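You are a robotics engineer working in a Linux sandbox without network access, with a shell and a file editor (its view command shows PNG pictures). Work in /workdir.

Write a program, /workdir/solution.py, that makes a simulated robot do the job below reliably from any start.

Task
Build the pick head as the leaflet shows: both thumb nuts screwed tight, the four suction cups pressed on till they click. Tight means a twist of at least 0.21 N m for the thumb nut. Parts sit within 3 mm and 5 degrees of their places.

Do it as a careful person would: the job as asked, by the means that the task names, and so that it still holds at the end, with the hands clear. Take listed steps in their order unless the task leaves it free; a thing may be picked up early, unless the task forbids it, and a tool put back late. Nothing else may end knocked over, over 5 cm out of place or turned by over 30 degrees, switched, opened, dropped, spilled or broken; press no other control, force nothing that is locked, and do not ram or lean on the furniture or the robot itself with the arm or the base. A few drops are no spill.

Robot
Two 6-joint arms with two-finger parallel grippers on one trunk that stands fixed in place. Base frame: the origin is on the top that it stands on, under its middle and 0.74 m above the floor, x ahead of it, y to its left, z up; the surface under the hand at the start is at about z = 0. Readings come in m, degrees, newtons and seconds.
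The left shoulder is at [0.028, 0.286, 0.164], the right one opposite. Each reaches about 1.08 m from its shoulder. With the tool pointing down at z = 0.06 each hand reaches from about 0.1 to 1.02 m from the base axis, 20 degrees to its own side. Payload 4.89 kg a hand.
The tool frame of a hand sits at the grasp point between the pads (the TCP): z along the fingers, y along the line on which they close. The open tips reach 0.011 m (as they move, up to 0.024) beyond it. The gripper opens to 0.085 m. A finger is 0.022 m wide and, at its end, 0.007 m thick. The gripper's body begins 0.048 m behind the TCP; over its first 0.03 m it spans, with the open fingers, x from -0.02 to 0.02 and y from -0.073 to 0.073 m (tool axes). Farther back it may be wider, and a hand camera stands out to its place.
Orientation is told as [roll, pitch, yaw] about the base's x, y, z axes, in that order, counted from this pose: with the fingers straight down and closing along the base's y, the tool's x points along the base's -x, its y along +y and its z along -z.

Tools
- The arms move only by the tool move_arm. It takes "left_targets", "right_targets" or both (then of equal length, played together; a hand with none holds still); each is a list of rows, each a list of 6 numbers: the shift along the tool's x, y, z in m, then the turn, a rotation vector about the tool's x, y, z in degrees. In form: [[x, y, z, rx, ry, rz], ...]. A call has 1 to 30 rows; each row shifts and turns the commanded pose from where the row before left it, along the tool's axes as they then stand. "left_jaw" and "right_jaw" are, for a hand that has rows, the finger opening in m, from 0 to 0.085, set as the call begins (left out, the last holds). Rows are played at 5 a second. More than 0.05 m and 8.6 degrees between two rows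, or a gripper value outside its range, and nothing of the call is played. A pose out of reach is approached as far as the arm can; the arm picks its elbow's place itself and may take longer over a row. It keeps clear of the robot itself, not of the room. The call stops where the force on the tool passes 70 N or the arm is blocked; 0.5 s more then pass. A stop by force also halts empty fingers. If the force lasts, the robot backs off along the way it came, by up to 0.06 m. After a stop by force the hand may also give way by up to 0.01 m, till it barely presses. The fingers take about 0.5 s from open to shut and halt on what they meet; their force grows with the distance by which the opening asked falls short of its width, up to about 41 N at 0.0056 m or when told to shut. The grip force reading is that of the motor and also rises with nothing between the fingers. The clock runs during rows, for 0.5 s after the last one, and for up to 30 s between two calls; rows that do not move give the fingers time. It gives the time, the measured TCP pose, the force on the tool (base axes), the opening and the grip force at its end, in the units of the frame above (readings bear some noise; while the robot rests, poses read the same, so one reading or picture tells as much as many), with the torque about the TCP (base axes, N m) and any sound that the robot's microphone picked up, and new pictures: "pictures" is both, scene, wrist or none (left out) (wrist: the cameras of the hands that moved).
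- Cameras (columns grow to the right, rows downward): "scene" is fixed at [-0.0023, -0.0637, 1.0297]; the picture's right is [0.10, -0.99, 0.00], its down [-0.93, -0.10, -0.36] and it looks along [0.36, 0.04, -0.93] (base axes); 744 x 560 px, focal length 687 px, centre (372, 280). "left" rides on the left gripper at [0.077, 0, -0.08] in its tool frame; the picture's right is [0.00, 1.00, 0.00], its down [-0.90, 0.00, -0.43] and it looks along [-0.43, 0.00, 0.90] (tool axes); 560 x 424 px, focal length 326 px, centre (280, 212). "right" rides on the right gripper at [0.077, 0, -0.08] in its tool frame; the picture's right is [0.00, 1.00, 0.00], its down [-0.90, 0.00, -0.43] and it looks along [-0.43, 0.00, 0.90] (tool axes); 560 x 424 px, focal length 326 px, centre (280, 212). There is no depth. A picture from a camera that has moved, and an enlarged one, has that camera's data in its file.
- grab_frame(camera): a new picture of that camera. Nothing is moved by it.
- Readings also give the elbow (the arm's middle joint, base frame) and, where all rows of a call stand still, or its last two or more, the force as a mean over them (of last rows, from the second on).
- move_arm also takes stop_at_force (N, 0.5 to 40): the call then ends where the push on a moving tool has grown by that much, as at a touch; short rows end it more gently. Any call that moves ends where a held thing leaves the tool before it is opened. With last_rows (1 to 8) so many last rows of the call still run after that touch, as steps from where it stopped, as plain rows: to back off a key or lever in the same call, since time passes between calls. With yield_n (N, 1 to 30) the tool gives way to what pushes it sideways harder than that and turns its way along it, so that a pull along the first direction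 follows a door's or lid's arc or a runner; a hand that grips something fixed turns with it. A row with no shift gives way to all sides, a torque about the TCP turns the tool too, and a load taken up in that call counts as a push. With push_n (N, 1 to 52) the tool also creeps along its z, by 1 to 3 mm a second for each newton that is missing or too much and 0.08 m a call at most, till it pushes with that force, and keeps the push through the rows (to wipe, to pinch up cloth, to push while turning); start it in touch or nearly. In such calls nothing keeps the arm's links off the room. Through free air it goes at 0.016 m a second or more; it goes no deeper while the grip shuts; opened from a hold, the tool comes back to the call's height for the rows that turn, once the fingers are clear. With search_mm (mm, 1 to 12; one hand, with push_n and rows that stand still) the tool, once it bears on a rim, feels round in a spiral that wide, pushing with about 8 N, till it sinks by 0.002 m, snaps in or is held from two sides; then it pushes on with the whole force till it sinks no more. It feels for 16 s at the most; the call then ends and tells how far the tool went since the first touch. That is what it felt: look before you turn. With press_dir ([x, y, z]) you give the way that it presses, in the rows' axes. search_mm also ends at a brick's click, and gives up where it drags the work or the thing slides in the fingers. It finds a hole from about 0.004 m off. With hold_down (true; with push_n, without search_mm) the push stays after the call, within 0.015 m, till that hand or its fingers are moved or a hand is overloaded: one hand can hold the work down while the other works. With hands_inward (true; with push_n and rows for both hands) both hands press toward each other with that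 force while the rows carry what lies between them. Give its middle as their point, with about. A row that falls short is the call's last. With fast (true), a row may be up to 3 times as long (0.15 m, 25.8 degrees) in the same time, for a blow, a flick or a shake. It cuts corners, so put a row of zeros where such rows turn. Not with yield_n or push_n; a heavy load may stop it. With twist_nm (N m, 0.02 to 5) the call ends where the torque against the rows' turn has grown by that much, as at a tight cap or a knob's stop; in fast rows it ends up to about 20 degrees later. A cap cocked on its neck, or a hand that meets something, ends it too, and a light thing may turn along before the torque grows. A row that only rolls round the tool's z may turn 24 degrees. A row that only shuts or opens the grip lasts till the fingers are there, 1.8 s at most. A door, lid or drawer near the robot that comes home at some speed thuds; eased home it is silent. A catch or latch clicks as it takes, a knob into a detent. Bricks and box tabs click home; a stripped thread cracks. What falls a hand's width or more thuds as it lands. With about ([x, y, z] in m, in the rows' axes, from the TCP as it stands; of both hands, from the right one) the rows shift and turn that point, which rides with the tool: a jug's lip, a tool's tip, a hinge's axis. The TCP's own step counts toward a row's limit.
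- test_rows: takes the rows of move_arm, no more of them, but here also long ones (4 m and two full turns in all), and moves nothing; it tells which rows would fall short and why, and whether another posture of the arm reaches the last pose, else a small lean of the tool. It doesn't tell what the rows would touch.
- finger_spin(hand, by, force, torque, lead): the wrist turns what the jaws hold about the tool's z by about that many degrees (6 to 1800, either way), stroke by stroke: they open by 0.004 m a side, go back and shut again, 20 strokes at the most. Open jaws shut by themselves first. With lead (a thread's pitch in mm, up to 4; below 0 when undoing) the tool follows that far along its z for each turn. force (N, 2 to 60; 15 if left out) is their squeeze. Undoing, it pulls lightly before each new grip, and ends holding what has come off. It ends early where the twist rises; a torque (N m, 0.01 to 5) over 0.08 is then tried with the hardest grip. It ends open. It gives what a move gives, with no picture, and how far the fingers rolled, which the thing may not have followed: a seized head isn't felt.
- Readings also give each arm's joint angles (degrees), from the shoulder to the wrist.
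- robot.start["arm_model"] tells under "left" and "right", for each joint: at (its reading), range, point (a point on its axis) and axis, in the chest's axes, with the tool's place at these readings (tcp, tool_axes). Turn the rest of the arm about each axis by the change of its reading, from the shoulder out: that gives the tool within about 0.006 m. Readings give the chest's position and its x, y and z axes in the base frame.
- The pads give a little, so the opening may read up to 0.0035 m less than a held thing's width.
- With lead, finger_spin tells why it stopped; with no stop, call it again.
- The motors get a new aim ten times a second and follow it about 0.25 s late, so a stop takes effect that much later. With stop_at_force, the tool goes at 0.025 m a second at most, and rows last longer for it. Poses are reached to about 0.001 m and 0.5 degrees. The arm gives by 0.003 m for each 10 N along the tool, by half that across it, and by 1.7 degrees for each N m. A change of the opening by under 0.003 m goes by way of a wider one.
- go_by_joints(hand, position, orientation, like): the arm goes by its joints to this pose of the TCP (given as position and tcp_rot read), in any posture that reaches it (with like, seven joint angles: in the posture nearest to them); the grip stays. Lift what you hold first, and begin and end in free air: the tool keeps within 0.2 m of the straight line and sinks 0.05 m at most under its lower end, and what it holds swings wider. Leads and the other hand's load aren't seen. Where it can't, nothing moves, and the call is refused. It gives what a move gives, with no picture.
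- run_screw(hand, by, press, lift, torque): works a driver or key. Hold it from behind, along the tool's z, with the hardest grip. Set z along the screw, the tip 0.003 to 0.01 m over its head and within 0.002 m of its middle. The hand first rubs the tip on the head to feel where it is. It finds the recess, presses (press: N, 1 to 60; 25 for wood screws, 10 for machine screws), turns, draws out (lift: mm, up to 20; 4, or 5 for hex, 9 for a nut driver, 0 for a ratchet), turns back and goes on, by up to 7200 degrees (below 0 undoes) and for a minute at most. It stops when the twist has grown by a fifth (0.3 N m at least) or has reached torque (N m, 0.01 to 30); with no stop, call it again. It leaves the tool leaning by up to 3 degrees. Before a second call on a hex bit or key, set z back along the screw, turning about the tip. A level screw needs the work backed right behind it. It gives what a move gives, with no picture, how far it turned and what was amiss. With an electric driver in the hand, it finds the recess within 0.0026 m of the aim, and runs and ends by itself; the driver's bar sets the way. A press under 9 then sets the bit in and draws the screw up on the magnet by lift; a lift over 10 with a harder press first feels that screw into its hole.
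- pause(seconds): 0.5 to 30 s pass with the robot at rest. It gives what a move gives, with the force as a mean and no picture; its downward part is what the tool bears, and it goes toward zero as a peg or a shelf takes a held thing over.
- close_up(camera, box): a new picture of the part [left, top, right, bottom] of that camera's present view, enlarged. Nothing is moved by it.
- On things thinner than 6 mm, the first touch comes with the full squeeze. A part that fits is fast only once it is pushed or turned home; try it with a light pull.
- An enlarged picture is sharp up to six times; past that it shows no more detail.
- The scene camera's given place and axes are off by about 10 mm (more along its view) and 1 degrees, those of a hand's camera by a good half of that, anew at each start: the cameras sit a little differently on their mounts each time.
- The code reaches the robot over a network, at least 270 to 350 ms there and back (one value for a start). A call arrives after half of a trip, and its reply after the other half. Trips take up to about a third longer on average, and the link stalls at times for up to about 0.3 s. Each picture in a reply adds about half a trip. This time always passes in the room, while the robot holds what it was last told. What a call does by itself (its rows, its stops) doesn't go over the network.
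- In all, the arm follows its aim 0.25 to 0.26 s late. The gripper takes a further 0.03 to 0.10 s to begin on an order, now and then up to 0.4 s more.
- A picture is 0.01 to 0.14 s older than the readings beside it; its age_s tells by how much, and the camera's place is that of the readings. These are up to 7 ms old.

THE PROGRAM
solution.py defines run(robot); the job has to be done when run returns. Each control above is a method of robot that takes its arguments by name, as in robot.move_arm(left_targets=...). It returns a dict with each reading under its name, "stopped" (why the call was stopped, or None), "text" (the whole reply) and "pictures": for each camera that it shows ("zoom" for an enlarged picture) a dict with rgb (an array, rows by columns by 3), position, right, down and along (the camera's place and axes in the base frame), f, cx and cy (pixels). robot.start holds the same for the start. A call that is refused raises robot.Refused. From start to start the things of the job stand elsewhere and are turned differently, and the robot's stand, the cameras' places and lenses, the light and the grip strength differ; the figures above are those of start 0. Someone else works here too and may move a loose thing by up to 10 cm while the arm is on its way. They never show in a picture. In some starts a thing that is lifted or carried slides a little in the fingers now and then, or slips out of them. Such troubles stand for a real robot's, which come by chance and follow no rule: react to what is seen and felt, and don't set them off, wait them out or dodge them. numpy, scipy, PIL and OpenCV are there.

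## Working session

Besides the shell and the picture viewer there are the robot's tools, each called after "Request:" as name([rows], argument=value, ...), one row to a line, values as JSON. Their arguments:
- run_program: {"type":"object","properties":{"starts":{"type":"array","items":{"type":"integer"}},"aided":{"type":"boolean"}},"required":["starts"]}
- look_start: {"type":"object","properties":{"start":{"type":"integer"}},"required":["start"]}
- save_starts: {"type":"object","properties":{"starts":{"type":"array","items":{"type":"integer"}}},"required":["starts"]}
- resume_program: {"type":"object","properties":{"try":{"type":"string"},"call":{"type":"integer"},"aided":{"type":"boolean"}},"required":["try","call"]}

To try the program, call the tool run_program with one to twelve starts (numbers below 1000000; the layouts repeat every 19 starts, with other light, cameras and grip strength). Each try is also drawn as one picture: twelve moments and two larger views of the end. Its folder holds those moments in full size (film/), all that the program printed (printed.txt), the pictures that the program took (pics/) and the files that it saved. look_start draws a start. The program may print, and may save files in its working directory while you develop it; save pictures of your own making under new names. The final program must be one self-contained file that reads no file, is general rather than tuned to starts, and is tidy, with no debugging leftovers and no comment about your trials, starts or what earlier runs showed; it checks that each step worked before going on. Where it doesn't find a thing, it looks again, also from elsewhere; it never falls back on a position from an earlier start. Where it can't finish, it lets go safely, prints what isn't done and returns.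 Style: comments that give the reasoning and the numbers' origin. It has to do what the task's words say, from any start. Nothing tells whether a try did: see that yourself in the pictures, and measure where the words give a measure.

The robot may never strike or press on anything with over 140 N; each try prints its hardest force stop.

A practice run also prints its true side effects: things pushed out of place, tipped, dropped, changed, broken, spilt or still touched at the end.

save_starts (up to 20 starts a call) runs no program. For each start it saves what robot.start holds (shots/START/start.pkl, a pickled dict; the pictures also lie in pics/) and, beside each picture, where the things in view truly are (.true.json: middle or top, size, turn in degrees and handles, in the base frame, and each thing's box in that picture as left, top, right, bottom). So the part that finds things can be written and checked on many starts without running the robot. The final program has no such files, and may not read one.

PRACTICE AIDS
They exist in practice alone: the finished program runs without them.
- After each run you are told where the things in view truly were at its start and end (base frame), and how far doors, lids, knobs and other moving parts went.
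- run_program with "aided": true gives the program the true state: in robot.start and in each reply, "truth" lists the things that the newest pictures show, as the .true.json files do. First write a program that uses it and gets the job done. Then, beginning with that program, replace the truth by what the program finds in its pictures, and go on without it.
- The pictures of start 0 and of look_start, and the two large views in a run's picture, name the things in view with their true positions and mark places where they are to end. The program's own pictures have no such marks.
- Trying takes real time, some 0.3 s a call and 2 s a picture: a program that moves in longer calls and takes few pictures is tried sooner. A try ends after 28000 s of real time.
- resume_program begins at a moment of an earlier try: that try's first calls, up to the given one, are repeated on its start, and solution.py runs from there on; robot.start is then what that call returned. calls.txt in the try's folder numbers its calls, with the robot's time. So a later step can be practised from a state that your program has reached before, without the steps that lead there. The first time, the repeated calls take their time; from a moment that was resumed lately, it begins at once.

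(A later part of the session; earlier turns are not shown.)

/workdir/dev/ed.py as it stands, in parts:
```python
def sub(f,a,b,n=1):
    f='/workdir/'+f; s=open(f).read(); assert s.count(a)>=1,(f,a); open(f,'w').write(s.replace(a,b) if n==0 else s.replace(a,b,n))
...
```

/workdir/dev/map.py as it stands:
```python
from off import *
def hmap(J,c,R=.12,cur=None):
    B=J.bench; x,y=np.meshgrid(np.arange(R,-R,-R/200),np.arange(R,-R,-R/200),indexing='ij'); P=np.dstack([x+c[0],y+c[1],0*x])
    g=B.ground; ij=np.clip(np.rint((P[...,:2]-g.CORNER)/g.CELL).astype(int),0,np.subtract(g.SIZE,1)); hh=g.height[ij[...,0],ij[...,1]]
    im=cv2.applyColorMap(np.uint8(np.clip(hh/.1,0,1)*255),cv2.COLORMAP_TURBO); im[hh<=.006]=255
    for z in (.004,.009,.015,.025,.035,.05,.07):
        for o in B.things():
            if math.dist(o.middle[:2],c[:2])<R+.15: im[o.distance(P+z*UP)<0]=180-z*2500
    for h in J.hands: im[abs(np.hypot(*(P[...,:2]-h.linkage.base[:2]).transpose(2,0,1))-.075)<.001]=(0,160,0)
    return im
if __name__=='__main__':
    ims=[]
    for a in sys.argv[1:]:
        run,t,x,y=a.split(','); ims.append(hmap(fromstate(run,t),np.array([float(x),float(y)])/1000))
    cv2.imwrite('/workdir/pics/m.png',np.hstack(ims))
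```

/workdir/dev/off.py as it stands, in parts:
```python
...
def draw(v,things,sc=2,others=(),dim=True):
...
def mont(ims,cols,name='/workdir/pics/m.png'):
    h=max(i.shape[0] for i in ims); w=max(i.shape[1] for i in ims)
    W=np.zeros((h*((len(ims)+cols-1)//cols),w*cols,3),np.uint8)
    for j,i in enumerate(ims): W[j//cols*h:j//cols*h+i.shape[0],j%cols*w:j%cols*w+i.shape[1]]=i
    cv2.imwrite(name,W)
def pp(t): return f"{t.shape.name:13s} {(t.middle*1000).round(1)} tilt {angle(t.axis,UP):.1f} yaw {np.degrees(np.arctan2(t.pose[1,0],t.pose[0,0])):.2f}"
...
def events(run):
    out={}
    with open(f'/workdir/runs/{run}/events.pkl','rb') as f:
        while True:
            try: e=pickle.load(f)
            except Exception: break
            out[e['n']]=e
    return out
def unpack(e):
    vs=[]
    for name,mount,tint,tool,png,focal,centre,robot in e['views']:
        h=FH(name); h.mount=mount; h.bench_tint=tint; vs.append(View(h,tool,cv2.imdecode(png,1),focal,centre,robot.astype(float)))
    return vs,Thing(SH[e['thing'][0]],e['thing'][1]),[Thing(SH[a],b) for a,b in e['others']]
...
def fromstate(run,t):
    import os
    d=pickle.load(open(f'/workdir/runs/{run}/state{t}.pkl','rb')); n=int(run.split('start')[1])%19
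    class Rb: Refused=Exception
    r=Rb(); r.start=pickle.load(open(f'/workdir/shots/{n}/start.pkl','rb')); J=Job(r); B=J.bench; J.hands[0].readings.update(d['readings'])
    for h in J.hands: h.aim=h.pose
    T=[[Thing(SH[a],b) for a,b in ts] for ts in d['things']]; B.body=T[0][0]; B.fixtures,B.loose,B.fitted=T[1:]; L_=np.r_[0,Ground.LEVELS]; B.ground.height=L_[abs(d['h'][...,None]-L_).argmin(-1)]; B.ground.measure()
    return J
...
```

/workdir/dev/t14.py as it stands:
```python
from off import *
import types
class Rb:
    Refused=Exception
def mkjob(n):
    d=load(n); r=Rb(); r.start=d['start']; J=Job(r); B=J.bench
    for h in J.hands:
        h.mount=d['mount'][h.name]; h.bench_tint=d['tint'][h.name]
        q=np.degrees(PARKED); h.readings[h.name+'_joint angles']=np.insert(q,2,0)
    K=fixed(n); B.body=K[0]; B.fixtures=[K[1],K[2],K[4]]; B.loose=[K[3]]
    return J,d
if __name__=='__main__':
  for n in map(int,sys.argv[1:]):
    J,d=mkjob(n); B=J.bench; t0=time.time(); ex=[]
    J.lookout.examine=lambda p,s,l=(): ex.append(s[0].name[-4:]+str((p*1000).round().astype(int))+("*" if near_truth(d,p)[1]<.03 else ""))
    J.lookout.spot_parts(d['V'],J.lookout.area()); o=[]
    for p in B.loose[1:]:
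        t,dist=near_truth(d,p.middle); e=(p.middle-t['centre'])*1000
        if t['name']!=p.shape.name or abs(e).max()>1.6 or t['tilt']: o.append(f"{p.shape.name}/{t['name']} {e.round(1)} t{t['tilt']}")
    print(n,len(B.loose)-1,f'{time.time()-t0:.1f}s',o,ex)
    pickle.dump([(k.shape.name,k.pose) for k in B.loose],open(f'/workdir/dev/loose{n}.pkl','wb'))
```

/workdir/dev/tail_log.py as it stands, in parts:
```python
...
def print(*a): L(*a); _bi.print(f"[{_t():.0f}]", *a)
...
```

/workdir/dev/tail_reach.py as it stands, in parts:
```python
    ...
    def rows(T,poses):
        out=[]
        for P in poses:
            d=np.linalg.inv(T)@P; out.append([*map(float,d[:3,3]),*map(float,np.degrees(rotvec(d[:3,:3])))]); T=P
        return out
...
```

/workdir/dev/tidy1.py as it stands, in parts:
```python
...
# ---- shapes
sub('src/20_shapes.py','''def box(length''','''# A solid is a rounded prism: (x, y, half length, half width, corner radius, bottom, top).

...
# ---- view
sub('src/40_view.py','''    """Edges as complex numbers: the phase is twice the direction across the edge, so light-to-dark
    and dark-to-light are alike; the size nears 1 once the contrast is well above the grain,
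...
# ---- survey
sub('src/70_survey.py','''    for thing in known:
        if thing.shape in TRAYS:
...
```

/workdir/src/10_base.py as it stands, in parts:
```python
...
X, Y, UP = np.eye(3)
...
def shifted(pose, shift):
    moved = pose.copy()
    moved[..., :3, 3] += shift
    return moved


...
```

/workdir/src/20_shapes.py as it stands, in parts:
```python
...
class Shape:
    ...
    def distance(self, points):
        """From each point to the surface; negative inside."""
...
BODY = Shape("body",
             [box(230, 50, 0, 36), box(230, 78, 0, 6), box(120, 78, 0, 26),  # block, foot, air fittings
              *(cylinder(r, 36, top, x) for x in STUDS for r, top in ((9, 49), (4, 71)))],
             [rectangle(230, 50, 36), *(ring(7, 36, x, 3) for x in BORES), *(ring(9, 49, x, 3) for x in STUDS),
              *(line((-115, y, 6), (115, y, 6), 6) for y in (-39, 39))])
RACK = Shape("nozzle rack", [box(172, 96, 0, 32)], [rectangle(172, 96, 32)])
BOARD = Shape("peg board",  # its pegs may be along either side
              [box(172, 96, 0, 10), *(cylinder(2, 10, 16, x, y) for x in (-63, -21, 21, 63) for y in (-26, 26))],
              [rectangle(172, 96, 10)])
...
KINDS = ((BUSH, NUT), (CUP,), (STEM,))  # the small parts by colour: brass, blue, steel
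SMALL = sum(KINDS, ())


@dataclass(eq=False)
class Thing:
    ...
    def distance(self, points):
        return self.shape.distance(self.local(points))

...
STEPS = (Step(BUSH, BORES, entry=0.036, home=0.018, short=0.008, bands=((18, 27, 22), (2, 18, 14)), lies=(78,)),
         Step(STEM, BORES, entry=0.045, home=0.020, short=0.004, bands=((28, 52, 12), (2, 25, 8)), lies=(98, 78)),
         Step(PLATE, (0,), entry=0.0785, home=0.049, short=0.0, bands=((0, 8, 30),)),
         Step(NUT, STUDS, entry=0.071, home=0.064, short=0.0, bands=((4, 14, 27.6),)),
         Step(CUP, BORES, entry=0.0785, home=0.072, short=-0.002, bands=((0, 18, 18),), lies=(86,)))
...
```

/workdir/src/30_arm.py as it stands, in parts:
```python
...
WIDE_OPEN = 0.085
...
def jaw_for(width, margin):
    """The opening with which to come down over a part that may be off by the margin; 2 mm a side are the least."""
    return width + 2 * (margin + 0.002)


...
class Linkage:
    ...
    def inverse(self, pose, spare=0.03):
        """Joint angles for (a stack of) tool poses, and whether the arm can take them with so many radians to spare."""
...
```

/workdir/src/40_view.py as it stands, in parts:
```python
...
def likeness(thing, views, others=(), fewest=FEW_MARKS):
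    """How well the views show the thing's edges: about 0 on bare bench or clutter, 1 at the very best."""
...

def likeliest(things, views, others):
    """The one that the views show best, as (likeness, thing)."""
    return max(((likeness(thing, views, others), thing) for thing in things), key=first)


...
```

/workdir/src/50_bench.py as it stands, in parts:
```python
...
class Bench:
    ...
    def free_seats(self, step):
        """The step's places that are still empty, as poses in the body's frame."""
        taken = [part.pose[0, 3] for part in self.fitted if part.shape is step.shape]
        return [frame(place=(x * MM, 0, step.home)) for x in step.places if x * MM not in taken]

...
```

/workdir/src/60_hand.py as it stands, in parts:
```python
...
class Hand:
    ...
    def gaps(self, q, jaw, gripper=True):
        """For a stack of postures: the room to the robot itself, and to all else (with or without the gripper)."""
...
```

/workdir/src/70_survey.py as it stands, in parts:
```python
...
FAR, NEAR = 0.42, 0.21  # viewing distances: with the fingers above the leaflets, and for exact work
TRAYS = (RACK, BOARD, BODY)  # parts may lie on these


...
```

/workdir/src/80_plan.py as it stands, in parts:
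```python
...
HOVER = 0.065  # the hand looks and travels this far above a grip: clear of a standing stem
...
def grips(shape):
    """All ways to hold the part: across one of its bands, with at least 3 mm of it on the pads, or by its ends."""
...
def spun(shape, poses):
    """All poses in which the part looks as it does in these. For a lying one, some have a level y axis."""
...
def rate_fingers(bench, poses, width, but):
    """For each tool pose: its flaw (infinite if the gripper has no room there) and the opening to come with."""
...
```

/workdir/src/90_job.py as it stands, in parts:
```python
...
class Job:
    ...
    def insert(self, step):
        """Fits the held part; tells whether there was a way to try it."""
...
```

```bash
cd /workdir; cat src/60_hand.py src/30_arm.py
```

```text
# -------------------------------------------------------------------- moving

# Raised high, with the shoulder swung back so that the other hand can reach in under it.
PARKED = np.radians([35, -5, 22, 60, 90, 0])
SELF_GAP = 0.035  # the arm's controller balks at some postures with less room than this
ROW_SHIFT, ROW_TURN = 0.045, math.radians(7.8)  # a little under the limits for one row
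STILL = 2  # rows of rest before a picture, which may be 0.14 s old
TOUCH = 6  # newtons: ten times the force reading's noise


def straight(start, goal, stride=ROW_SHIFT):
    """The poses, one to a row, on the straight way to the goal."""
    step = difference(goal, start)
    count = math.ceil(max(np.linalg.norm(step[:3]) / stride, np.linalg.norm(step[3:]) / ROW_TURN, 1))
    return [nudged(start, step * (i + 1) / count) for i in range(count)]


def crowding(own_gap):
    """The cost of a posture with so little room to the robot itself: 15 at 30 mm, 60 at 20 mm."""
    return 60 * (np.maximum(SELF_GAP + 0.005 - own_gap, 0) / 0.02) ** 2


def travel_time(a, b):
    """Seconds between two postures. The joints near the shoulder carry the hand farther, so need more rows."""
    return (abs(a - b) * [3, 2.5, 2, 1.5, 1.5, 1.5]).max(-1)


class Hand:
    """One arm with its gripper and camera. While it works, the other one is parked."""

    def __init__(self, name, robot, readings, bench):
        self.name, self.robot, self.readings, self.bench = name, robot, readings, bench
        self.linkage = Linkage(name, robot.start)
        self.parked_spheres = self.linkage.all_spheres(PARKED, WIDE_OPEN)
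        self.other = None
        self.mount, self.bench_tint = CAMERA, 0.0
        self.aim, self.aim_age = self.pose, 1
        self.perch = self.aim[2, 3]  # the height at which its last free travel ended
        self.load, self.width = None, 0.0  # the held part, posed in the tool frame, and its width between the pads
        self.clicked = False
        self.mishaps = []  # postures from which something went wrong, each with the cost of trying it again

    def reading(self, name):
        return self.readings[f"{self.name}_{name}"]

    @property
    def pose(self):
        return frame(tool_axes(*self.reading("tcp_rot")), self.reading("position"))

    @property
    def joints(self):
        return np.radians(np.delete(self.reading("joint angles"), 2))

    @property
    def opening(self):
        return self.reading("opening")

    @property
    def is_parked(self):
        return abs(self.joints - PARKED).max() < 0.05

    @property
    def held(self):
        return Thing(self.load.shape, self.pose @ self.load.pose)

    @property
    def overhead(self):
        """The way out after coming down to something."""
        return shifted(self.aim, max(self.perch - self.aim[2, 3], 0) * UP)

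    @property
    def has_grip(self):
        """Whether the opening suits the part's width; the pads give by up to 3.5 mm."""
        return -0.0045 < self.opening - self.width < 0.002

    def spheres(self):
        spheres = self.linkage.all_spheres(self.joints, round(self.opening, 3))
        return np.vstack([spheres, carry_spheres(self.held.pose, self.load.shape.spheres)]) if self.load else spheres

    def heed(self, reply, aim=None):
        """Takes in a reply, and raises a setback if the held part is gone.

        Rows count from the commanded pose, which can't be read. As each move ends up to 1 mm
        off it at random, it is estimated by a running mean.
        """
        self.readings.update(reply)
        self.clicked |= bool(re.search("heard:.*(snap|click)", reply["text"]))
        self.aim_age = 0 if aim is None else self.aim_age + 1
        if aim is None:
            self.aim = self.pose
        else:
            self.aim = nudged(aim, difference(self.pose, aim) / min(self.aim_age, 3))
        if self.load and not self.has_grip:
            raise Setback(f"the {self.load.shape.name} has left the fingers")
        return reply

    def play(self, poses, jaw=None, rest=0, **options):
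        """Runs through the poses and stays for some rows; the reply's "stopped" tells if it didn't."""
        steps = [np.linalg.inv(before) @ after for before, after in itertools.pairwise([self.aim, *poses])]
        rows = [np.r_[step[:3, 3], np.degrees(rotvec(step[:3, :3]))].tolist() for step in steps] + [[0] * 6] * rest
        if jaw is not None:
            options[f"{self.name}_jaw"] = float(jaw)
        for i in range(0, len(rows), 30):  # the most that one call takes
            reply = self.robot.move_arm(**{f"{self.name}_targets": rows[i:i + 30]}, **options)
            if "out of reach" in reply["text"]:
                self.heed(reply)
                self.mishaps.append((self.joints, 40))
                self.ease()
                raise OutOfReach(f"the {self.name} arm fell short")
            if reply["stopped"] or "push_n" in options:
                return self.heed(reply)
        return self.heed(reply, poses[-1] if len(poses) else self.aim)

    def ease(self):
        """After a balk, steps 3 mm aside, the way that leaves the most room to the robot itself."""
        steps = [turn(UP, yaw) @ X * 0.003 for yaw in range(0, 360, 45)]
        q, _ = self.linkage.inverse(np.array([shifted(self.aim, step) for step in steps]))
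        step = steps[self.gaps(q, self.opening)[0].argmax()] @ self.aim[:3, :3]
        self.heed(self.robot.move_arm(**{f"{self.name}_targets": [[*step.tolist(), 0, 0, 0]]}))

    def move(self, goal, jaw=None, rest=0):
        """In a straight line, through what should be free air."""
        self.run_through(straight(self.aim, goal), jaw, rest)

    def run_through(self, poses, jaw=None, rest=0):
        if stopped := self.play(poses, jaw, rest)["stopped"]:
            raise Setback(f"the {self.name} arm stopped: {stopped}")

    def feel(self, goal, force=TOUCH):
        """Creeps toward the goal; tells whether it touched something on the way."""
        return bool(self.play(straight(self.aim, goal, 0.004), stop_at_force=force)["stopped"])

    def press(self, force, **options):
        """Presses straight down, however the tool leans."""
        self.play([], rest=3, push_n=force, press_dir=(-self.aim[2, :3]).tolist(), **options)

    def set_jaw(self, jaw):
        self.play([], jaw, rest=1)

    def let_go(self, jaw=None):
        """Opens only a little, so as not to touch the neighbours, and rises clear."""
        self.load = None
        self.set_jaw(jaw or min(self.opening + 0.008, WIDE_OPEN))
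        self.move(self.overhead)

    def gaps(self, q, jaw, gripper=True):
        """For a stack of postures: the room to the robot itself, and to all else (with or without the gripper)."""
        root, fore, wrist = self.linkage.spheres(q)
        tool = hand_spheres(round(jaw, 3))
        if self.load is not None:
            tool = np.vstack([tool, carry_spheres(self.load.pose, self.load.shape.spheres)])
        tool = carry_spheres(self.linkage.forward(q), tool)
        to_other = sphere_gap(np.concatenate([root, fore, wrist, tool], -2), self.other.parked_spheres)
        to_bench = self.bench.gap(np.concatenate([fore, wrist, *[tool] * gripper], -2))
        return np.minimum(self.linkage.own_gap(q, round(jaw, 3)), to_other), to_bench

    def rows_between(self, a, b):
        """Postures on the straight way through joint space, each within one row of the last."""
        count = 1
        while True:
            q = np.linspace(a, b, count + 1)
            poses = self.linkage.forward(q)
            shift = np.linalg.norm(np.diff(poses[:, :3, 3], axis=0), axis=1).max()
            twist = Rotation.from_matrix(poses[1:, :3, :3] @ np.swapaxes(poses[:-1, :3, :3], 1, 2)).magnitude().max()
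            excess = max(shift / ROW_SHIFT, twist / ROW_TURN, abs(q[1] - q[0]).max() / 0.3)
            if excess <= 1:
                return q[1:]
            count = math.ceil(count * excess)

    def ways(self, ends):
        """Yields postures to go by between two. Low ways come first: what slips out falls less far."""
        poses = self.linkage.forward(ends)
        in_front = frame(FINGERS_DOWN, (0.36, -0.15 * self.linkage.side, 0))  # where the hand can roll freely
        for detour, height in itertools.product((False, True), (0, 0.1, 0.14, 0.2, 0.27, 0.34, 0.42)):
            stops = np.array([poses[0], *[in_front] * 2 * detour, poses[1]])
            stops[:, 2, 3] = np.maximum(stops[:, 2, 3], height)
            q, able = self.linkage.inverse(stops, spare=0)
            q[:, 5] = ends[:, 5].repeat(1 + detour)
            yield q[able]
        # Out of a tight corner, no plain way may lead; then clear postures round both ends are tried at random.
        q = np.clip(ends + np.random.default_rng(0).normal(0, 0.3, (400, 2, 6)), *0.97 * self.linkage.limits.T)
        own_gap, gap = self.gaps(q, WIDE_OPEN)
        clear = (own_gap > SELF_GAP) & (gap > 0.02) & self.linkage.inverse(self.linkage.forward(q))[1]
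        yield from itertools.islice(zip(q[clear[:, 0], 0], q[clear[:, 1], 1]), 60)

    def route(self, goal, jaw):
        """A clear way to the goal posture, failing that a narrow one, or None."""
        ends, narrow = np.array([self.joints, goal]), []
        own_room, end_room = self.gaps(ends, jaw)
        own_room = min(SELF_GAP, own_room.min() - 0.003)
        for way in self.ways(ends):
            corners = itertools.pairwise([ends[0], *way, goal])
            path = np.vstack([self.rows_between(a, b) for a, b in corners if abs(a - b).max() > 1e-4] or [goal])
            own_gap, gap = self.gaps(path, jaw)
            # 15 mm of room are wanted, but near an end that has less, only a steady gain on the way aside.
            away = self.linkage.forward(path)[:, None, :2, 3] - self.linkage.forward(ends)[:, :2, 3]
            enough = (end_room - 0.002 + 0.1 * np.linalg.norm(away, axis=-1)).min(1)
            lack = max(own_room - own_gap.min(), 0.015 - gap.min(where=gap < enough, initial=1))
            if lack <= 0:
                return path
            if lack < 0.01:
                narrow.append((lack, path))
        return min(narrow, key=first)[1] if narrow else None

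    def follow(self, path, jaw=None, rest=0):
        try:
            self.run_through(self.linkage.forward(path), jaw, rest)
        finally:
            self.perch = self.aim[2, 3]

    def travel(self, goal, jaw=None, rest=0):
        """Goes to the pose by a way that is clear of everything known."""
        self.other.park()
        q, able = self.linkage.inverse(goal, spare=0.01)
        path = self.route(q, max(self.opening, jaw or 0)) if able else None
        if path is None:
            self.mishaps.append((q, 25))
            raise OutOfReach(f"there is no clear way for the {self.name} arm")
        self.follow(path, jaw, rest)

    def park(self):
        if not self.is_parked:
            path = self.route(PARKED, self.opening)
            if path is None:
                raise OutOfReach(f"there is no clear way to park the {self.name} arm")
            self.follow(path)

    def effort(self, q):
        """Roughly the seconds that it takes to get to each posture, parking the other arm included."""
        return travel_time(q, self.joints) + 5 * (not self.other.is_parked)

    def wariness(self, q):
        """An added cost for postures within about 0.4 radians of one from which something went wrong."""
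        total = 0
        for bad, cost in self.mishaps:
            apart, roll = abs(q - bad)[..., :5].max(-1), (q - bad)[..., 5]  # the roll matters least
            total += cost * np.exp(-(apart / 0.4) ** 2) * (1 - np.sin(roll) ** 2 / 2)
        return total

    def picture(self, picture):
        """The view for a camera's picture, smoothed against grain; its pixel indices count from their middles."""
        return View(self, self.pose, cv2.GaussianBlur(picture["rgb"], (0, 0), 0.7), picture["f"],
                    np.array([picture["cx"], picture["cy"]]) - 0.5,
                    np.vstack([self.spheres(), self.other.spheres(), MAST]))

    def look(self):
        reply = self.robot.grab_frame(camera=self.name)
        view = self.picture(reply["pictures"][self.name])
        # The bench's blue fills most of a view; its tint differs from camera to camera.
        blues = blueness(view.rgb)[view.clear]
        blues = blues[(blues > 0.15) & (blues < 0.75)]
        if len(blues) > 0.25 * view.clear.size:
            self.bench_tint = float(np.median(blues))
        return view

    def zoom(self, view, point, radius):
        """An enlargement of the present view round a point. Past six times it would gain nothing."""
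        size = np.array(view.rgb.shape[1::-1])
        half = size / 2 * np.clip(2 * radius / view.grain(point) / size[1], 1 / 6, 1)
        middle = np.clip(view.project(point), half, size - half)
        box_ = np.rint(np.r_[middle - half, middle + half]).astype(int).tolist()
        return self.picture(self.robot.close_up(camera=self.name, box=box_)["pictures"]["zoom"])

    def measure_load(self, view):
        """Corrects how the held part sits in the fingers, where it may have slid.

        One camera judges distance poorly, so a bolder guess has to fit clearly better: the part has
        kept its place, or slid the way its weight pulls, or shifted and turned anyhow between the pads.
        """
        held, tool, shape = self.held, self.pose, self.load.shape
        zoom = [replace(self.zoom(view, held.middle, shape.radius + 0.012), robot=np.empty((0, 4)))]
        half, tip = self.width / 2 + 0.0063, tip_reach(self.width)  # the pads sink in by 0.7 mm
        fingers = [Thing(FINGER, tool @ frame(place=(0, y, tip))) for y in (-half, half)]
        level = unit(np.cross(tool[:3, 1], UP))
        axes = np.c_[level, tool[:3, 1], np.cross(level, tool[:3, 1])]
        tilted = [posed(shape, held.middle, turn(axes[:, 1], tilt) @ held.pose[:3, :3])
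                  for tilt in span(24, math.degrees(min(0.07, 0.0025 / shape.radius)))]
        finder = Finder(shape, zoom, held.middle, shape.radius + 0.012, fingers)
        # It counts as kept if it is within the millimetre that a grip may be off, however little of it shows.
        kept = likeness(fit(held, zoom, spread(0.0007, 0.5), fingers, FINE), zoom, fingers, fewest=20), held
        slid = finder.among([held], shifts((0, 0, 0.012), axes), spread((0.00015, 0.0003, 0.003), 0.3, axes))
        turned = finder.among(tilted, shifts((0.01, 0, 0.012), axes),
                              spread((0.002, 0.0003, 0.003), (0.3, 4, 0.3), axes))
        bolder = [(like - doubt, seen) for (like, seen), doubt in ((slid, 0.08), (turned, 0.16)) if like > FAINT]
        self.load.pose = np.linalg.inv(tool) @ max([kept, *bolder], key=first)[1].pose


def look_at(hands, target, distance, slant=25, unlike=()):
    """Takes a view of the target from about that distance and slant, with one of the hands.

    It picks the handiest place with a free line of sight, turned away from the views in `unlike`.
    """
    options = []
    choices = grid((1, 1.3, 1.7), {slant, 0, 25, 45}, range(0, 360, 15))  # times the distance, slant, yaw
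    axes = np.array([tool_axes(0, CAMERA_TILT - s, yaw) for _, s, yaw in choices])
    eyes = target - distance * choices[:, :1] * (axes @ CAMERA[:3, 2])
    poses = np.array([frame(a, eye - a @ CAMERA[:3, 3]) for a, eye in zip(axes, eyes)])
    drawback = 20 * (choices[:, 0] - 1) + 0.2 * abs(choices[:, 1] - slant)
    for view in unlike:
        apart = Rotation.from_matrix(axes @ view.tool[:3, :3].T).magnitude()
        drawback += 20 * np.maximum(0, 1 - apart / math.radians(90))
    for hand in hands:
        q, able = hand.linkage.inverse(poses)
        cost = drawback + hand.effort(q) + hand.wariness(q)
        options += [(cost[i], hand, q[i], eyes[i]) for i in np.flatnonzero(able)]
    for _, hand, q, eye in sorted(options, key=first):
        sight = chain(target + 0.03 * unit(eye - target), eye, 0.0, 24)
        robot = np.vstack([*hand.linkage.spheres(q), hand.other.parked_spheres, MAST])
        own_gap, gap = hand.gaps(q[None], WIDE_OPEN)
        if own_gap[0] < SELF_GAP or gap[0] < 0.02 or sphere_gap(sight, robot) < 0.01:
            continue
        try:
            hand.travel(hand.linkage.forward(q), None if hand.load else WIDE_OPEN, STILL)
        except OutOfReach:
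            continue
        return hand.look()
    raise OutOfReach("there is no place to look from")
# ------------------------------------------------------------ the robot's shape

FINGERS_DOWN = np.diag([-1.0, 1.0, -1.0])  # the tool's axes when its angles read zero
# The hand camera's place by the data sheet; its axes are the picture's right, down and along.
CAMERA_TILT = 25.5
CAMERA = frame(turn(Y, -CAMERA_TILT) @ turn(UP, 90), (0.077, 0, -0.08))
WIDE_OPEN = 0.085
PAD_HALF_WIDTH = 0.011
FINGER = Shape("finger", [box(23, 14, -50, 0.5)])  # its end, a little oversize, from the tip backward


def tool_axes(roll, pitch, yaw):
    return Rotation.from_euler("xyz", [roll, pitch, yaw], degrees=True).as_matrix() @ FINGERS_DOWN


def tip_reach(jaw):
    """How far the tips lie beyond the TCP. They swing on 57 mm links: 11 mm when open, 24 mm when shut."""
    return math.sqrt(0.05715 ** 2 - (jaw / 2 - 0.0049) ** 2) - 0.0323


def palm_spheres(jaw):
    """The gripper without its fingers' ends, in the tool frame; after the data sheet and side views of it."""
    tip, half = tip_reach(jaw), jaw / 2
    parts = [chain((0, 0, -0.065), (0, 0, -0.085), 0.024, 2),
             chain((0, 0, -0.115), (0, 0, -0.145), 0.040, 2),
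             chain((0.05, 0, -0.120), (0.083, 0, -0.105), 0.024, 2),  # camera on its stalk
             chain((-0.042, 0, -0.100), (-0.042, 0, -0.115), 0.021, 2)]  # connector box
    for side in (-1, 1):
        knuckle = (0, side * (0.047 + jaw / 10), -0.072)
        parts += [chain((0, side * (half + 0.010), tip - 0.050), knuckle, 0.015, 5),
                  chain((0, side * (half + 0.004), tip - 0.058), (0, side * 0.015, -0.066), 0.020, 3),
                  chain(knuckle, (0, side * 0.025, -0.088), 0.018, 3)]
    return np.vstack(parts)


@functools.cache
def hand_spheres(jaw):
    """The whole gripper, coarsely, for free travel."""
    tip, middle = tip_reach(jaw), jaw / 2 + 0.006
    return np.vstack([palm_spheres(jaw),
                      *(chain((0, y, tip - 0.008), (0, y, tip - 0.04), 0.013, 4) for y in (-middle, middle))])


def jaw_for(width, margin):
    """The opening with which to come down over a part that may be off by the margin; 2 mm a side are the least."""
    return width + 2 * (margin + 0.002)


@functools.cache
def grip_spheres(width, jaw):
    """The room that the gripper needs to shut on a part from that opening; the fingers as exact points."""
    tip, wide = tip_reach(width), PAD_HALF_WIDTH
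    pads = grid(np.linspace(-wide, wide, 7), np.outer([-1, 1], [width / 2 + 0.002, jaw / 2 + 0.007]).flat,
                tip - np.array([0, 4, 9, 15, 22, 30, 38]) * MM)
    backs = grid(np.linspace(-wide + 0.002, wide - 0.002, 5), [-jaw / 2 - 0.0135, jaw / 2 + 0.0135],
                 tip - np.array([7, 12, 18, 26, 34, 42]) * MM)
    points = np.vstack([pads, backs])
    return np.vstack([palm_spheres(jaw), np.c_[points, np.zeros(len(points))]])


# The robot's own mast between the arms: foot, bracket and pole.
MAST = np.vstack([chain((0, 0, 0.01), (0, 0, 0.05), 0.05, 2),
                  chain((-0.04, 0, 0.115), (0.035, 0, 0.115), 0.032, 3),
                  chain((0, 0, 0.14), (0, 0, 0.86), 0.02, 25)])


class Linkage:
    """Kinematics of one arm, elbow up. The left arm is the right one's mirror image.

    The joints are: swing about the vertical; lift, bend and tip in the arm's plane; sway out of it; roll.
    """

    # Link lengths, as the distances between the axes in robot.start["arm_model"].
    UPPER, FORE, ASIDE, WRIST, HAND = 0.425, 0.392, 0.134, 0.100, 0.242

    def __init__(self, name, start):
        model = start["arm_model"][name]
        self.side = 1 if name == "right" else -1
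        self.base = np.add(model["point"][0], start["chest position"])
        self.limits = np.radians(np.delete(model["range"], 2, axis=0))  # the third entry is no joint

    def _plane(self, swing):
        cos, sin, zero = np.cos(swing), np.sin(swing), np.zeros_like(swing)
        return np.stack([cos, self.side * sin, zero], -1), np.stack([-sin, self.side * cos, zero], -1)

    def _skeleton(self, q):
        out, across = self._plane(q[..., 0])
        lift, bend, tip, sway = (q[..., i, None] for i in range(1, 5))
        elbow = self.base + self.UPPER * (np.sin(lift) * out + np.cos(lift) * UP)
        wrist = elbow + self.FORE * (np.sin(lift + bend) * out + np.cos(lift + bend) * UP)
        lean = lift + bend - tip
        link = np.cos(lean) * out - np.sin(lean) * UP
        z = np.cos(sway) * across - np.sin(sway) * (np.sin(lean) * out + np.cos(lean) * UP)
        return across, elbow, wrist, link, z

    def forward(self, q):
        across, _, wrist, link, z = self._skeleton(q)
        x = -np.cos(q[..., 5:]) * link - self.side * np.sin(q[..., 5:]) * np.cross(z, link)
        place = wrist + self.ASIDE * across + self.WRIST * link + self.HAND * z
        pose = np.zeros(q.shape[:-1] + (4, 4))
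        pose[..., :3, :], pose[..., 3, 3] = np.stack([x, np.cross(z, x), z, place], -1), 1
        return pose

    def inverse(self, pose, spare=0.03):
        """Joint angles for (a stack of) tool poses, and whether the arm can take them with so many radians to spare."""
        x, z = pose[..., :3, 0], pose[..., :3, 2]
        centre = pose[..., :3, 3] - self.HAND * z - self.base
        radius = np.hypot(centre[..., 0], centre[..., 1])
        swing = (np.arctan2(self.side * centre[..., 1], centre[..., 0])
                 - np.arcsin(self.ASIDE / np.maximum(radius, self.ASIDE)))
        out, across = self._plane(swing)
        sway = np.arccos(np.clip((z * across).sum(-1), -1, 1))
        lean = np.arctan2(-(z * out).sum(-1), -z[..., 2])
        link = np.cos(lean)[..., None] * out - np.sin(lean)[..., None] * UP
        wrist = centre - self.WRIST * link
        ahead, above = (wrist * out).sum(-1), wrist[..., 2]
        cos_bend = (ahead ** 2 + above ** 2 - self.UPPER ** 2 - self.FORE ** 2) / (2 * self.UPPER * self.FORE)
        bend = np.arccos(np.clip(cos_bend, -1, 1))
        lift = np.arctan2(ahead, above) - np.arctan2(self.FORE * np.sin(bend),
                                                     self.UPPER + self.FORE * np.cos(bend))
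        roll = self.side * np.arctan2(-(x * np.cross(z, link)).sum(-1), -(x * link).sum(-1))
        q = np.stack([swing, lift, bend, lift + bend - lean, sway, roll], -1)
        # The last three terms keep clear of the singular postures of shoulder, elbow and wrist.
        able = (((q > self.limits[:, 0] + spare) & (q < self.limits[:, 1] - spare)).all(-1)
                & (radius > self.ASIDE * (1.08 + spare)) & (bend > 0.22 + spare) & (np.sin(sway) > 0.27 + spare))
        return q, able

    def spheres(self, q):
        """The links as spheres, sized from pictures: (pedestal and upper arm, elbow and forearm, wrist)."""
        across, elbow, wrist, link, z = self._skeleton(q)
        base = np.broadcast_to(self.base, across.shape)
        corner = wrist + self.ASIDE * across
        centre = corner + self.WRIST * link
        root = [chain(base - 0.15 * UP, base - 0.12 * UP, 0.072, 2),
                chain(base - 0.08 * UP, base + 0.01 * UP, 0.062, 3),
                chain(base + 0.04 * across, base + 0.15 * across, 0.062, 4),
                chain(base + 0.138 * across, elbow + 0.138 * across, 0.055, 12)]
        fore = [chain(elbow + 0.02 * across, elbow + 0.15 * across, 0.06, 4),
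                chain(elbow + 0.007 * across, wrist + 0.007 * across, 0.043, 12)]
        hand = [chain(wrist - 0.005 * across, corner, 0.042, 5),
                chain(corner - 0.015 * link, centre, 0.042, 4),
                chain(centre - 0.02 * z, centre + 0.08 * z, 0.042, 4)]
        return [np.concatenate(links, -2) for links in (root, fore, hand)]

    def all_spheres(self, q, jaw):
        return np.concatenate([*self.spheres(q), carry_spheres(self.forward(q), hand_spheres(jaw))], -2)

    def own_gap(self, q, jaw):
        """How far the moving links stay from this arm's other links and from the mast."""
        root, fore, wrist = self.spheres(q)
        gripper = carry_spheres(self.forward(q), hand_spheres(jaw))
        hand = np.concatenate([wrist, gripper], -2)
        return np.min([sphere_gap(hand, root), sphere_gap(gripper, fore),
                       sphere_gap(np.concatenate([root, fore, hand], -2), MAST)], axis=0)
```

```bash
cd /workdir/dev; OMP_NUM_THREADS=1 python3 map.py 029_start699,403,132,358; cp ../pics/m.png ../pics/m2.png; OMP_NUM_THREADS=1 python3 - <<'E'
from off import *
E=events('029_start699'); vs,t,o=unpack(E[29]); 
m=cv2.imread('/workdir/pics/m2.png')
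mont([m]+[draw(v,[t],1,dim=False) for v in vs],2)
J=fromstate('029_start699',403); print(J.hands[0].linkage.base)
E
```

```text
[0.0599 0.4201 0.1639]
```

View /workdir/pics/m.png

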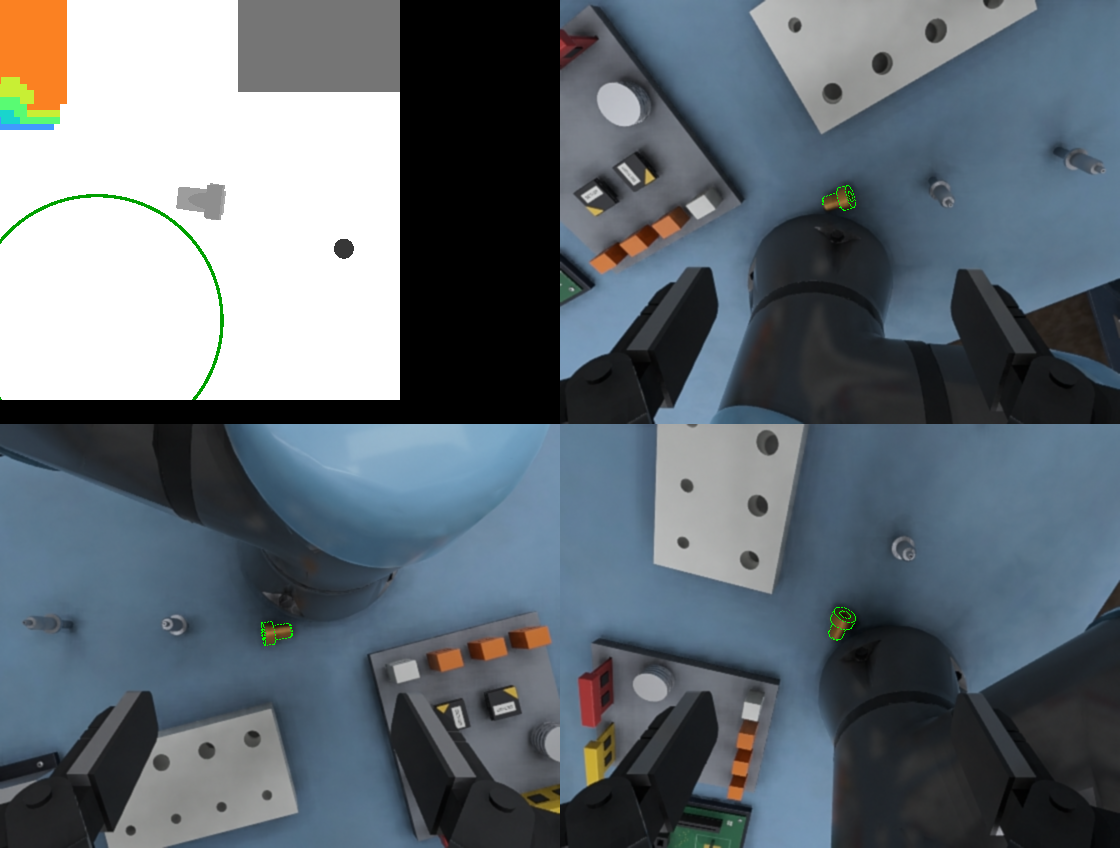

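```bash
cd /workdir/dev; cat > t53.py <<'E'
from off import *
J=fromstate(sys.argv[1],sys.argv[2]); B=J.bench; step=[s for s in STEPS if B.free_seats(s)][0]
part=[p for p in B.loose if p.shape is step.shape][0]; print(pp(part),part.axis)
src=spun(part.shape,[part.pose]); rows=[]
for g in grips(part.shape):
    if g.flaw>25: continue
    P=src@g.pose; f,jaw=rate_fingers(B,P,g.width,part); ok=np.flatnonzero(np.isfinite(f))
    if not len(ok): continue
    P=P[ok]
    for h in J.hands:
        q,able=h.linkage.inverse(np.array([P,shifted(P,HOVER*UP)])); a=np.flatnonzero(able.all(0))
        if not len(a): continue
        og,hg=h.gaps(q[1,a],WIDE_OPEN); lg,ag=h.gaps(q[0,a],jaw_for(g.width,.004),gripper=False)
        for k,i in enumerate(a): rows.append((min(og[k],lg[k]),h.name,og[k],lg[k],hg[k],ag[k],g.width,g.flaw,P[i][:3,2].round(2),P[i][:3,0].round(2)))
rows.sort(key=first,reverse=True)
for n in('left','right'):
    for r in [r for r in rows if r[1]==n][:60:10]: print(n,(np.array(r[2:7])*1000).round(),round(r[7]),r[8],r[9])
E
OMP_NUM_THREADS=1 timeout 500 python3 t53.py 029_start699 403; cat mc2.py
```

```text
guide bush    [132.2 358.3   9.4] tilt 78.0 yaw -96.60 [-0.1125 -0.9717  0.2079]
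left [  7.   6. -60. -25.  22.] 21 [ 0.06  0.54 -0.84] [0.1  0.83 0.54]
left [  3.   3. -60. -36.  22.] 17 [ 0.06  0.54 -0.84] [0.1  0.83 0.54]
left [  2.   3. -38.  11.  22.] 17 [-0.12  0.57 -0.82] [-0.28 -0.81 -0.52]
left [  1.   2. -38.   8.  22.] 19 [-0.12  0.57 -0.82] [0.28 0.81 0.52]
left [ 5.  0. -1. 54. 22.] 13 [ 0.09  0.74 -0.67] [0.08 0.66 0.74]
left [ -0.   1. -38.   8.  22.] 21 [-0.12  0.57 -0.82] [0.28 0.81 0.52]
right [ 9.  3. 39. 28. 22.] 19 [-0.04  0.76 -0.65] [-0.3  -0.63 -0.71]
right [  5.   1.  40. 123.  22.] 16 [-0.12  0.57 -0.82] [-0.28 -0.81 -0.52]
right [ 5.  0. 47. 27. 22.] 13 [ 0.09  0.74 -0.67] [-0.08 -0.66 -0.74]
right [ 5. -0. 49. 28. 22.] 19 [ 0.09  0.74 -0.67] [-0.08 -0.66 -0.74]
right [  2.  -1.  40. 122.  22.] 13 [-0.12  0.57 -0.82] [-0.28 -0.81 -0.52]
right [ -1.   4.  50. 123.  22.] 16 [ 0.06  0.54 -0.84] [-0.1  -0.83 -0.54]
"""kinematic Monte Carlo of whole regrip chains: mc2.py seed N layouts..."""
from t14 import *
import os
rng=np.random.default_rng(int(sys.argv[1])); N=int(sys.argv[2])
ATT={BUSH:[0,180,180,77.5,77.5],STEM:[97.7],NUT:[0,180,180,90],CUP:[0,180,180,86,86]}
def rest(shape,xy,yaw,tilt,floor=0):
    t=posed(shape,np.r_[xy,0],turn(UP,yaw)@turn(Y,tilt)); pts=surf(t); t.pose[2,3]+=floor-pts[:,2].min(); return t
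def surf(t):
    P=t.shape.profile; z=np.r_[P[:,0],np.linspace(0,P[-1,0],12)]; r=np.r_[P[:,1],np.interp(z[len(P):],*P.T)]
    return carry(t.pose,np.vstack([ring(a,b,spacing=2*math.pi*a/16)[:,0] for a,b in zip(r,z)]))
def free(B,t):
    p=surf(t); p=p[p[:,2]>.002]; g=B.ground
    return g.aside_of(p)[0].min()>0 and all(o.distance(p).min()>0 for o in B.things() if math.dist(o.middle,t.middle)<o.shape.radius+.04) and np.hypot(p[:,0],p[:,1]).min()>.055 and all(np.hypot(*(p[:,:2]-f).T).min()>.08 for f in FEET)
def dbg(self,goal,jaw):
    ends = np.array([self.joints, goal]); own_room, end_room = self.gaps(ends, jaw); print(self.name,np.degrees(ends).round().tolist(),own_room,end_room)
    poses=self.linkage.forward(ends); in_front = frame(FINGERS_DOWN, (0.36, -0.15 * self.linkage.side, 0))
    for detour, height in itertools.product((False, True), (0.14, 0.2, 0.27, 0.34, 0.42)):
        stops = np.array([poses[0], *[in_front] *2* detour, poses[1]]); stops[:, 2, 3] = np.maximum(stops[:, 2, 3], height)
        q, able = self.linkage.inverse(stops, spare=0); q[:, 5] = ends[:, 5].repeat(1 + detour)
        if not able.all(): print(detour,height,able); continue
        corners = [ends[0], *q, ends[1]]
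        legs = [self.rows_between(a, b) for a, b in itertools.pairwise(corners) if abs(a - b).max() > 1e-4]
        print('   ',detour,height,[((self.gaps(l,jaw)[0].min()*1000).round().item(),(self.gaps(l,jaw)[1].min()*1000).round().item()) for l in legs])
def go(h,s,jaw,log):
    setq(h.other,PARKED); q,a=h.linkage.inverse(np.array([s.hover,s.pose]),spare=.01); r=h.route(q[0],jaw)
    if r is None: log.append('NOROUTE'); h.mishaps.append((q[0],25)); return False
    g=min(h.gaps(r,jaw)[0].min(),h.gaps(q,s.jaw)[0].min())
    if g<.033: log.append(f'gap{g*1000:.0f}')
    if g<.026: log.append('BALK'); h.mishaps.append((q[1],40)); return False
    setq(h,q[0]); return True
res=[]; r2=np.random.default_rng(0)
for n in map(int,sys.argv[3:]):
    J,d=mkjob(n); B=J.bench
    ALL=[Thing(SH[a],b) for a,b in pickle.load(open(f'/workdir/dev/loose{n}.pkl','rb'))]; B.loose=ALL
    B.ground.carve(d['V'],B.things()); order=[p for st in STEPS for p in ALL if p.shape is st.shape]
    k=0
    while k<N:
        i=rng.integers(len(order)); p=order[i]
        if p.shape is PLATE or p.pose[2,3]>.005: continue
        rest_=[o for o in order[i+1:] if o.shape is not p.shape]; B.loose=list(rest_); B.fitted=[]
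        for q in order:
            if q is not p and q not in rest_: B.fitted.append(Thing(q.shape,(lambda f:f[rng.integers(len(f))])(B.free_seats(STEP_OF[q.shape]))))
        st=STEP_OF[p.shape]; tilt=rng.choice(ATT[p.shape]); yaw=rng.uniform(0,360); xy=p.middle[:2].copy()
        if not free(B,rest(p.shape,xy,yaw,tilt)): continue
        dr=(turn(UP,yaw+90+rng.normal(0,30))@X)[:2]; hit=False
        for s in range(int(rng.uniform(5,100)/2)):
            if free(B,rest(p.shape,xy+dr*.002,yaw,tilt)): xy+=dr*.002
            else: hit=True; break
        k+=1; cur=rest(p.shape,xy,yaw,tilt); t0=time.time(); log=[]; ok=False; J.detours=0; J.hand=J.hands[0]
        for h in J.hands: h.mishaps=[]; h.load=None; setq(h,PARKED)
        B.loose=rest_+[cur]
        if os.environ.get('ONLY') and f'{n}.{k}' not in os.environ['ONLY'].split(): continue
        for hop in range(7):
            h=J.hand
            if not h.load:
                try: part,T,s=J.choose(st)
                except Setback: log.append('NONE'); break
                h=J.hand=s.hand; log.append(f"{h.name[0]}w{s.grip.width*1000:.0f}f{s.flaw:.0f}")
                if not go(h,s,WIDE_OPEN,log): continue
                B.loose=list(rest_); h.load=Thing(p.shape,np.linalg.inv(s.grip.pose)); h.width=s.grip.width
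            if (pl:=plan_place(h,J.seats(st))) and pl.flaw<60*(1+J.detours):
                if go(h,pl,h.width,log): ok=True; log.append(f'in{pl.flaw:.0f}'); break
                continue
            o=[(on+pl.flaw,pl) for on,T in J.resting_places(p.shape) if (pl:=plan_place(h,T))]
            if not o: log.append('NOPLACE'); break
            pl=min(o,key=first)[1]
            if not go(h,pl,h.width,log): continue
            new=Thing(p.shape,pl.pose@h.load.pose); h.load=None; J.detours+=1; a=angle(new.axis,UP)
            cur=rest(p.shape,new.middle[:2]+r2.normal(0,.001,2),math.degrees(math.atan2(new.axis[1],new.axis[0]))+r2.normal(0,2),min(ATT[p.shape],key=lambda x:abs(x-a))); B.loose=rest_+[cur]
            log.append(f'>{a:.0f}@{(cur.middle[:2]*1000).round().astype(int)}f{pl.flaw:.0f}')
        if not ok or os.environ.get('ALL') or any(x[:3] in('NOR','BAL','gap') for x in log) or J.detours>2: print(f'{n}.{k}',p.shape.name[-4:],tilt,(xy*1000).round(),'hit' if hit else '',*log,f'{time.time()-t0:.0f}s','' if ok else '<<<<<<',flush=True)
        res.append(ok)
        if not ok:
            c=cur.middle; x,y=np.meshgrid(np.arange(.1,-.1,-.0006),np.arange(.1,-.1,-.0006),indexing='ij'); P=np.dstack([x+c[0],y+c[1],0*x]); im=np.full(x.shape+(3,),255,np.uint8)
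            g=B.ground; ij=np.clip(np.rint((P[...,:2]-g.CORNER)/g.CELL).astype(int),0,np.subtract(g.SIZE,1)); hh=g.height[ij[...,0],ij[...,1]]
            for z in (.004,.009,.015,.025,.035,.05,.07):
                for o in B.things():
                    if math.dist(o.middle,c)<.25: hh=np.where(o.distance(P+z*UP)<0,np.maximum(hh,z),hh)
            im=cv2.applyColorMap(np.uint8(np.clip(hh/.1,0,1)*255),cv2.COLORMAP_TURBO); im[hh<=.006]=255
            im[np.min([cur.distance(P+z*UP) for z in (.005,.009,.012)],0)<0]=0
            cv2.putText(im,f'{n}.{k}',(5,20),0,.6,(0,0,255),2); cv2.imwrite(f'/tmp/f_{n}.{k}.png',im)
print(np.mean(res),len(res))
```

```bash
cd /workdir; cat dev/ed.py; python3 - <<'E'
import sys; sys.path.insert(0,'/workdir/dev')
from ed import *
sub('src/40_view.py','''def likeliest(things, views, others):
    """The one that the views show best, as (likeness, thing)."""
    return max(((likeness(thing, views, others), thing) for thing in things), key=first)
''','''def is_buried(thing, others):
    """Whether it would stand on the bench within a tray, by more than the 2 mm that either may be off."""
    corners = thing.corners().reshape(-1, 3)
    feet = corners[corners[:, 2] < 0.002] * [1, 1, 0] + 0.005 * UP
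    return len(feet) > 0 and any(other.distance(feet).min() < -0.002 for other in others if other.shape in TRAYS)


def likeliest(things, views, others):
    """The one that the views show best and that can be there, as (likeness, thing)."""
    return max(((likeness(thing, views, others) - is_buried(thing, others), thing) for thing in things), key=first)
''')
sub('src/70_survey.py','''TRAYS = (RACK, BOARD, BODY)  # parts may lie on these
''','')
sub('src/20_shapes.py','''SMALL = sum(KINDS, ())
''','''SMALL = sum(KINDS, ())
TRAYS = (RACK, BOARD, BODY)  # parts may lie on these
''')
E
cat dev/build.sh; sed -n 1,60p dev/tail_drop.py; cat src/10_base.py | head -60
```

```text
def sub(f,a,b,n=1):
    f='/workdir/'+f; s=open(f).read(); assert s.count(a)>=1,(f,a); open(f,'w').write(s.replace(a,b) if n==0 else s.replace(a,b,n))
def between(f,a,b,new):
    f='/workdir/'+f; s=open(f).read(); i=s.index(a); j=s.index(b,i) if b else len(s); open(f,'w').write(s[:i]+new+s[j:])
#!/bin/bash
cd /workdir; cat src/*.py > solution.py; for t in "$@"; do cat "$t" >> solution.py; done; python3 -m py_compile solution.py; rm -rf __pycache__


# ---- dev only: practise the recovery by letting each part go once
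_rng = np.random.default_rng(); _pick = Job.pick
_P = {BUSH: .25, STEM: .4, PLATE: .7, NUT: .7, CUP: 1}
def _pk2(self, part, targets, stance):
    _pick(self, part, targets, stance); h = self.hand; key = (part.shape.name, len(self.bench.fitted))
    if not h.load: return
    if key in _S.setdefault('dropped', set()) or _rng.random() > _P[part.shape]: _S['dropped'].add(key); return
    _S['dropped'].add(key)
    if _rng.random() < 0.5 and (s := plan_place(h, targets)):
        path = h.route(h.linkage.inverse(s.hover)[0], h.opening)
        if path is not None: h.follow(path[:_rng.integers(1, len(path) + 1)])
    h.move(nudged(h.aim, np.r_[0, 0, 0, _rng.normal(0, 0.02 if part.shape is PLATE else 0.13, 2), 0]))
    ld = h.load; h.load = None
    h.play([shifted(h.aim, np.r_[_rng.normal(0, .008, 2), 0.005])], h.width + 0.008, fast=True); h.set_jaw(0); h.load = ld
    raise Setback(f'DROP {part.shape.name}')
Job.pick = _pk2
Job.slack_nuts = lambda self: []
def print(*a):
    L(*a)
    if 'DROP' not in a[0]: _bi.print(f"[{_t():.0f}]", *a)
"""Builds the four-nozzle pick head in the leaflet's order.

Four guide bushes go into the body's bores, four stems into the bushes, the
keeper plate over stems and studs, two thumb nuts onto the studs (screwed
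tight) and four suction cups onto the stems (pressed till they click).

Everything is found with the two hand cameras, by matching the edges of shape
models. The cameras are first calibrated on the body. Each part is looked at
just before it is gripped, measured in the fingers before it is fitted, and
looked at again afterwards. After a setback (a part has been moved, has slipped
out or won't go in) the robot looks round and plans anew from what it sees.

Lengths are in metres, except in the shape tables (millimetres). A pose is a
4 x 4 matrix, in the base frame unless said otherwise; q stands for an arm's
six joint angles in radians.
"""
import contextlib
import copy
import functools
import itertools
import math
import re
from dataclasses import dataclass, replace

import cv2
import numpy as np
from scipy import fft, linalg, ndimage
from scipy.spatial.transform import Rotation

MM = 0.001
X, Y, UP = np.eye(3)


class Setback(Exception):
    """One attempt went wrong; looking again and retrying may help."""


class OutOfReach(Setback):
    """An arm can't get where it was meant to."""


class GiveUp(Exception):
    """The job can't be carried on."""


# ------------------------------------------------------------------ geometry

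def first(pair):
    return pair[0]


def unit(v):
    return v / np.maximum(np.linalg.norm(v, axis=-1, keepdims=True), 1e-12)


def frame(rotation=np.eye(3), place=(0, 0, 0)):
    pose = np.eye(4)
    pose[:3, :3], pose[:3, 3] = rotation, place
    return pose
```

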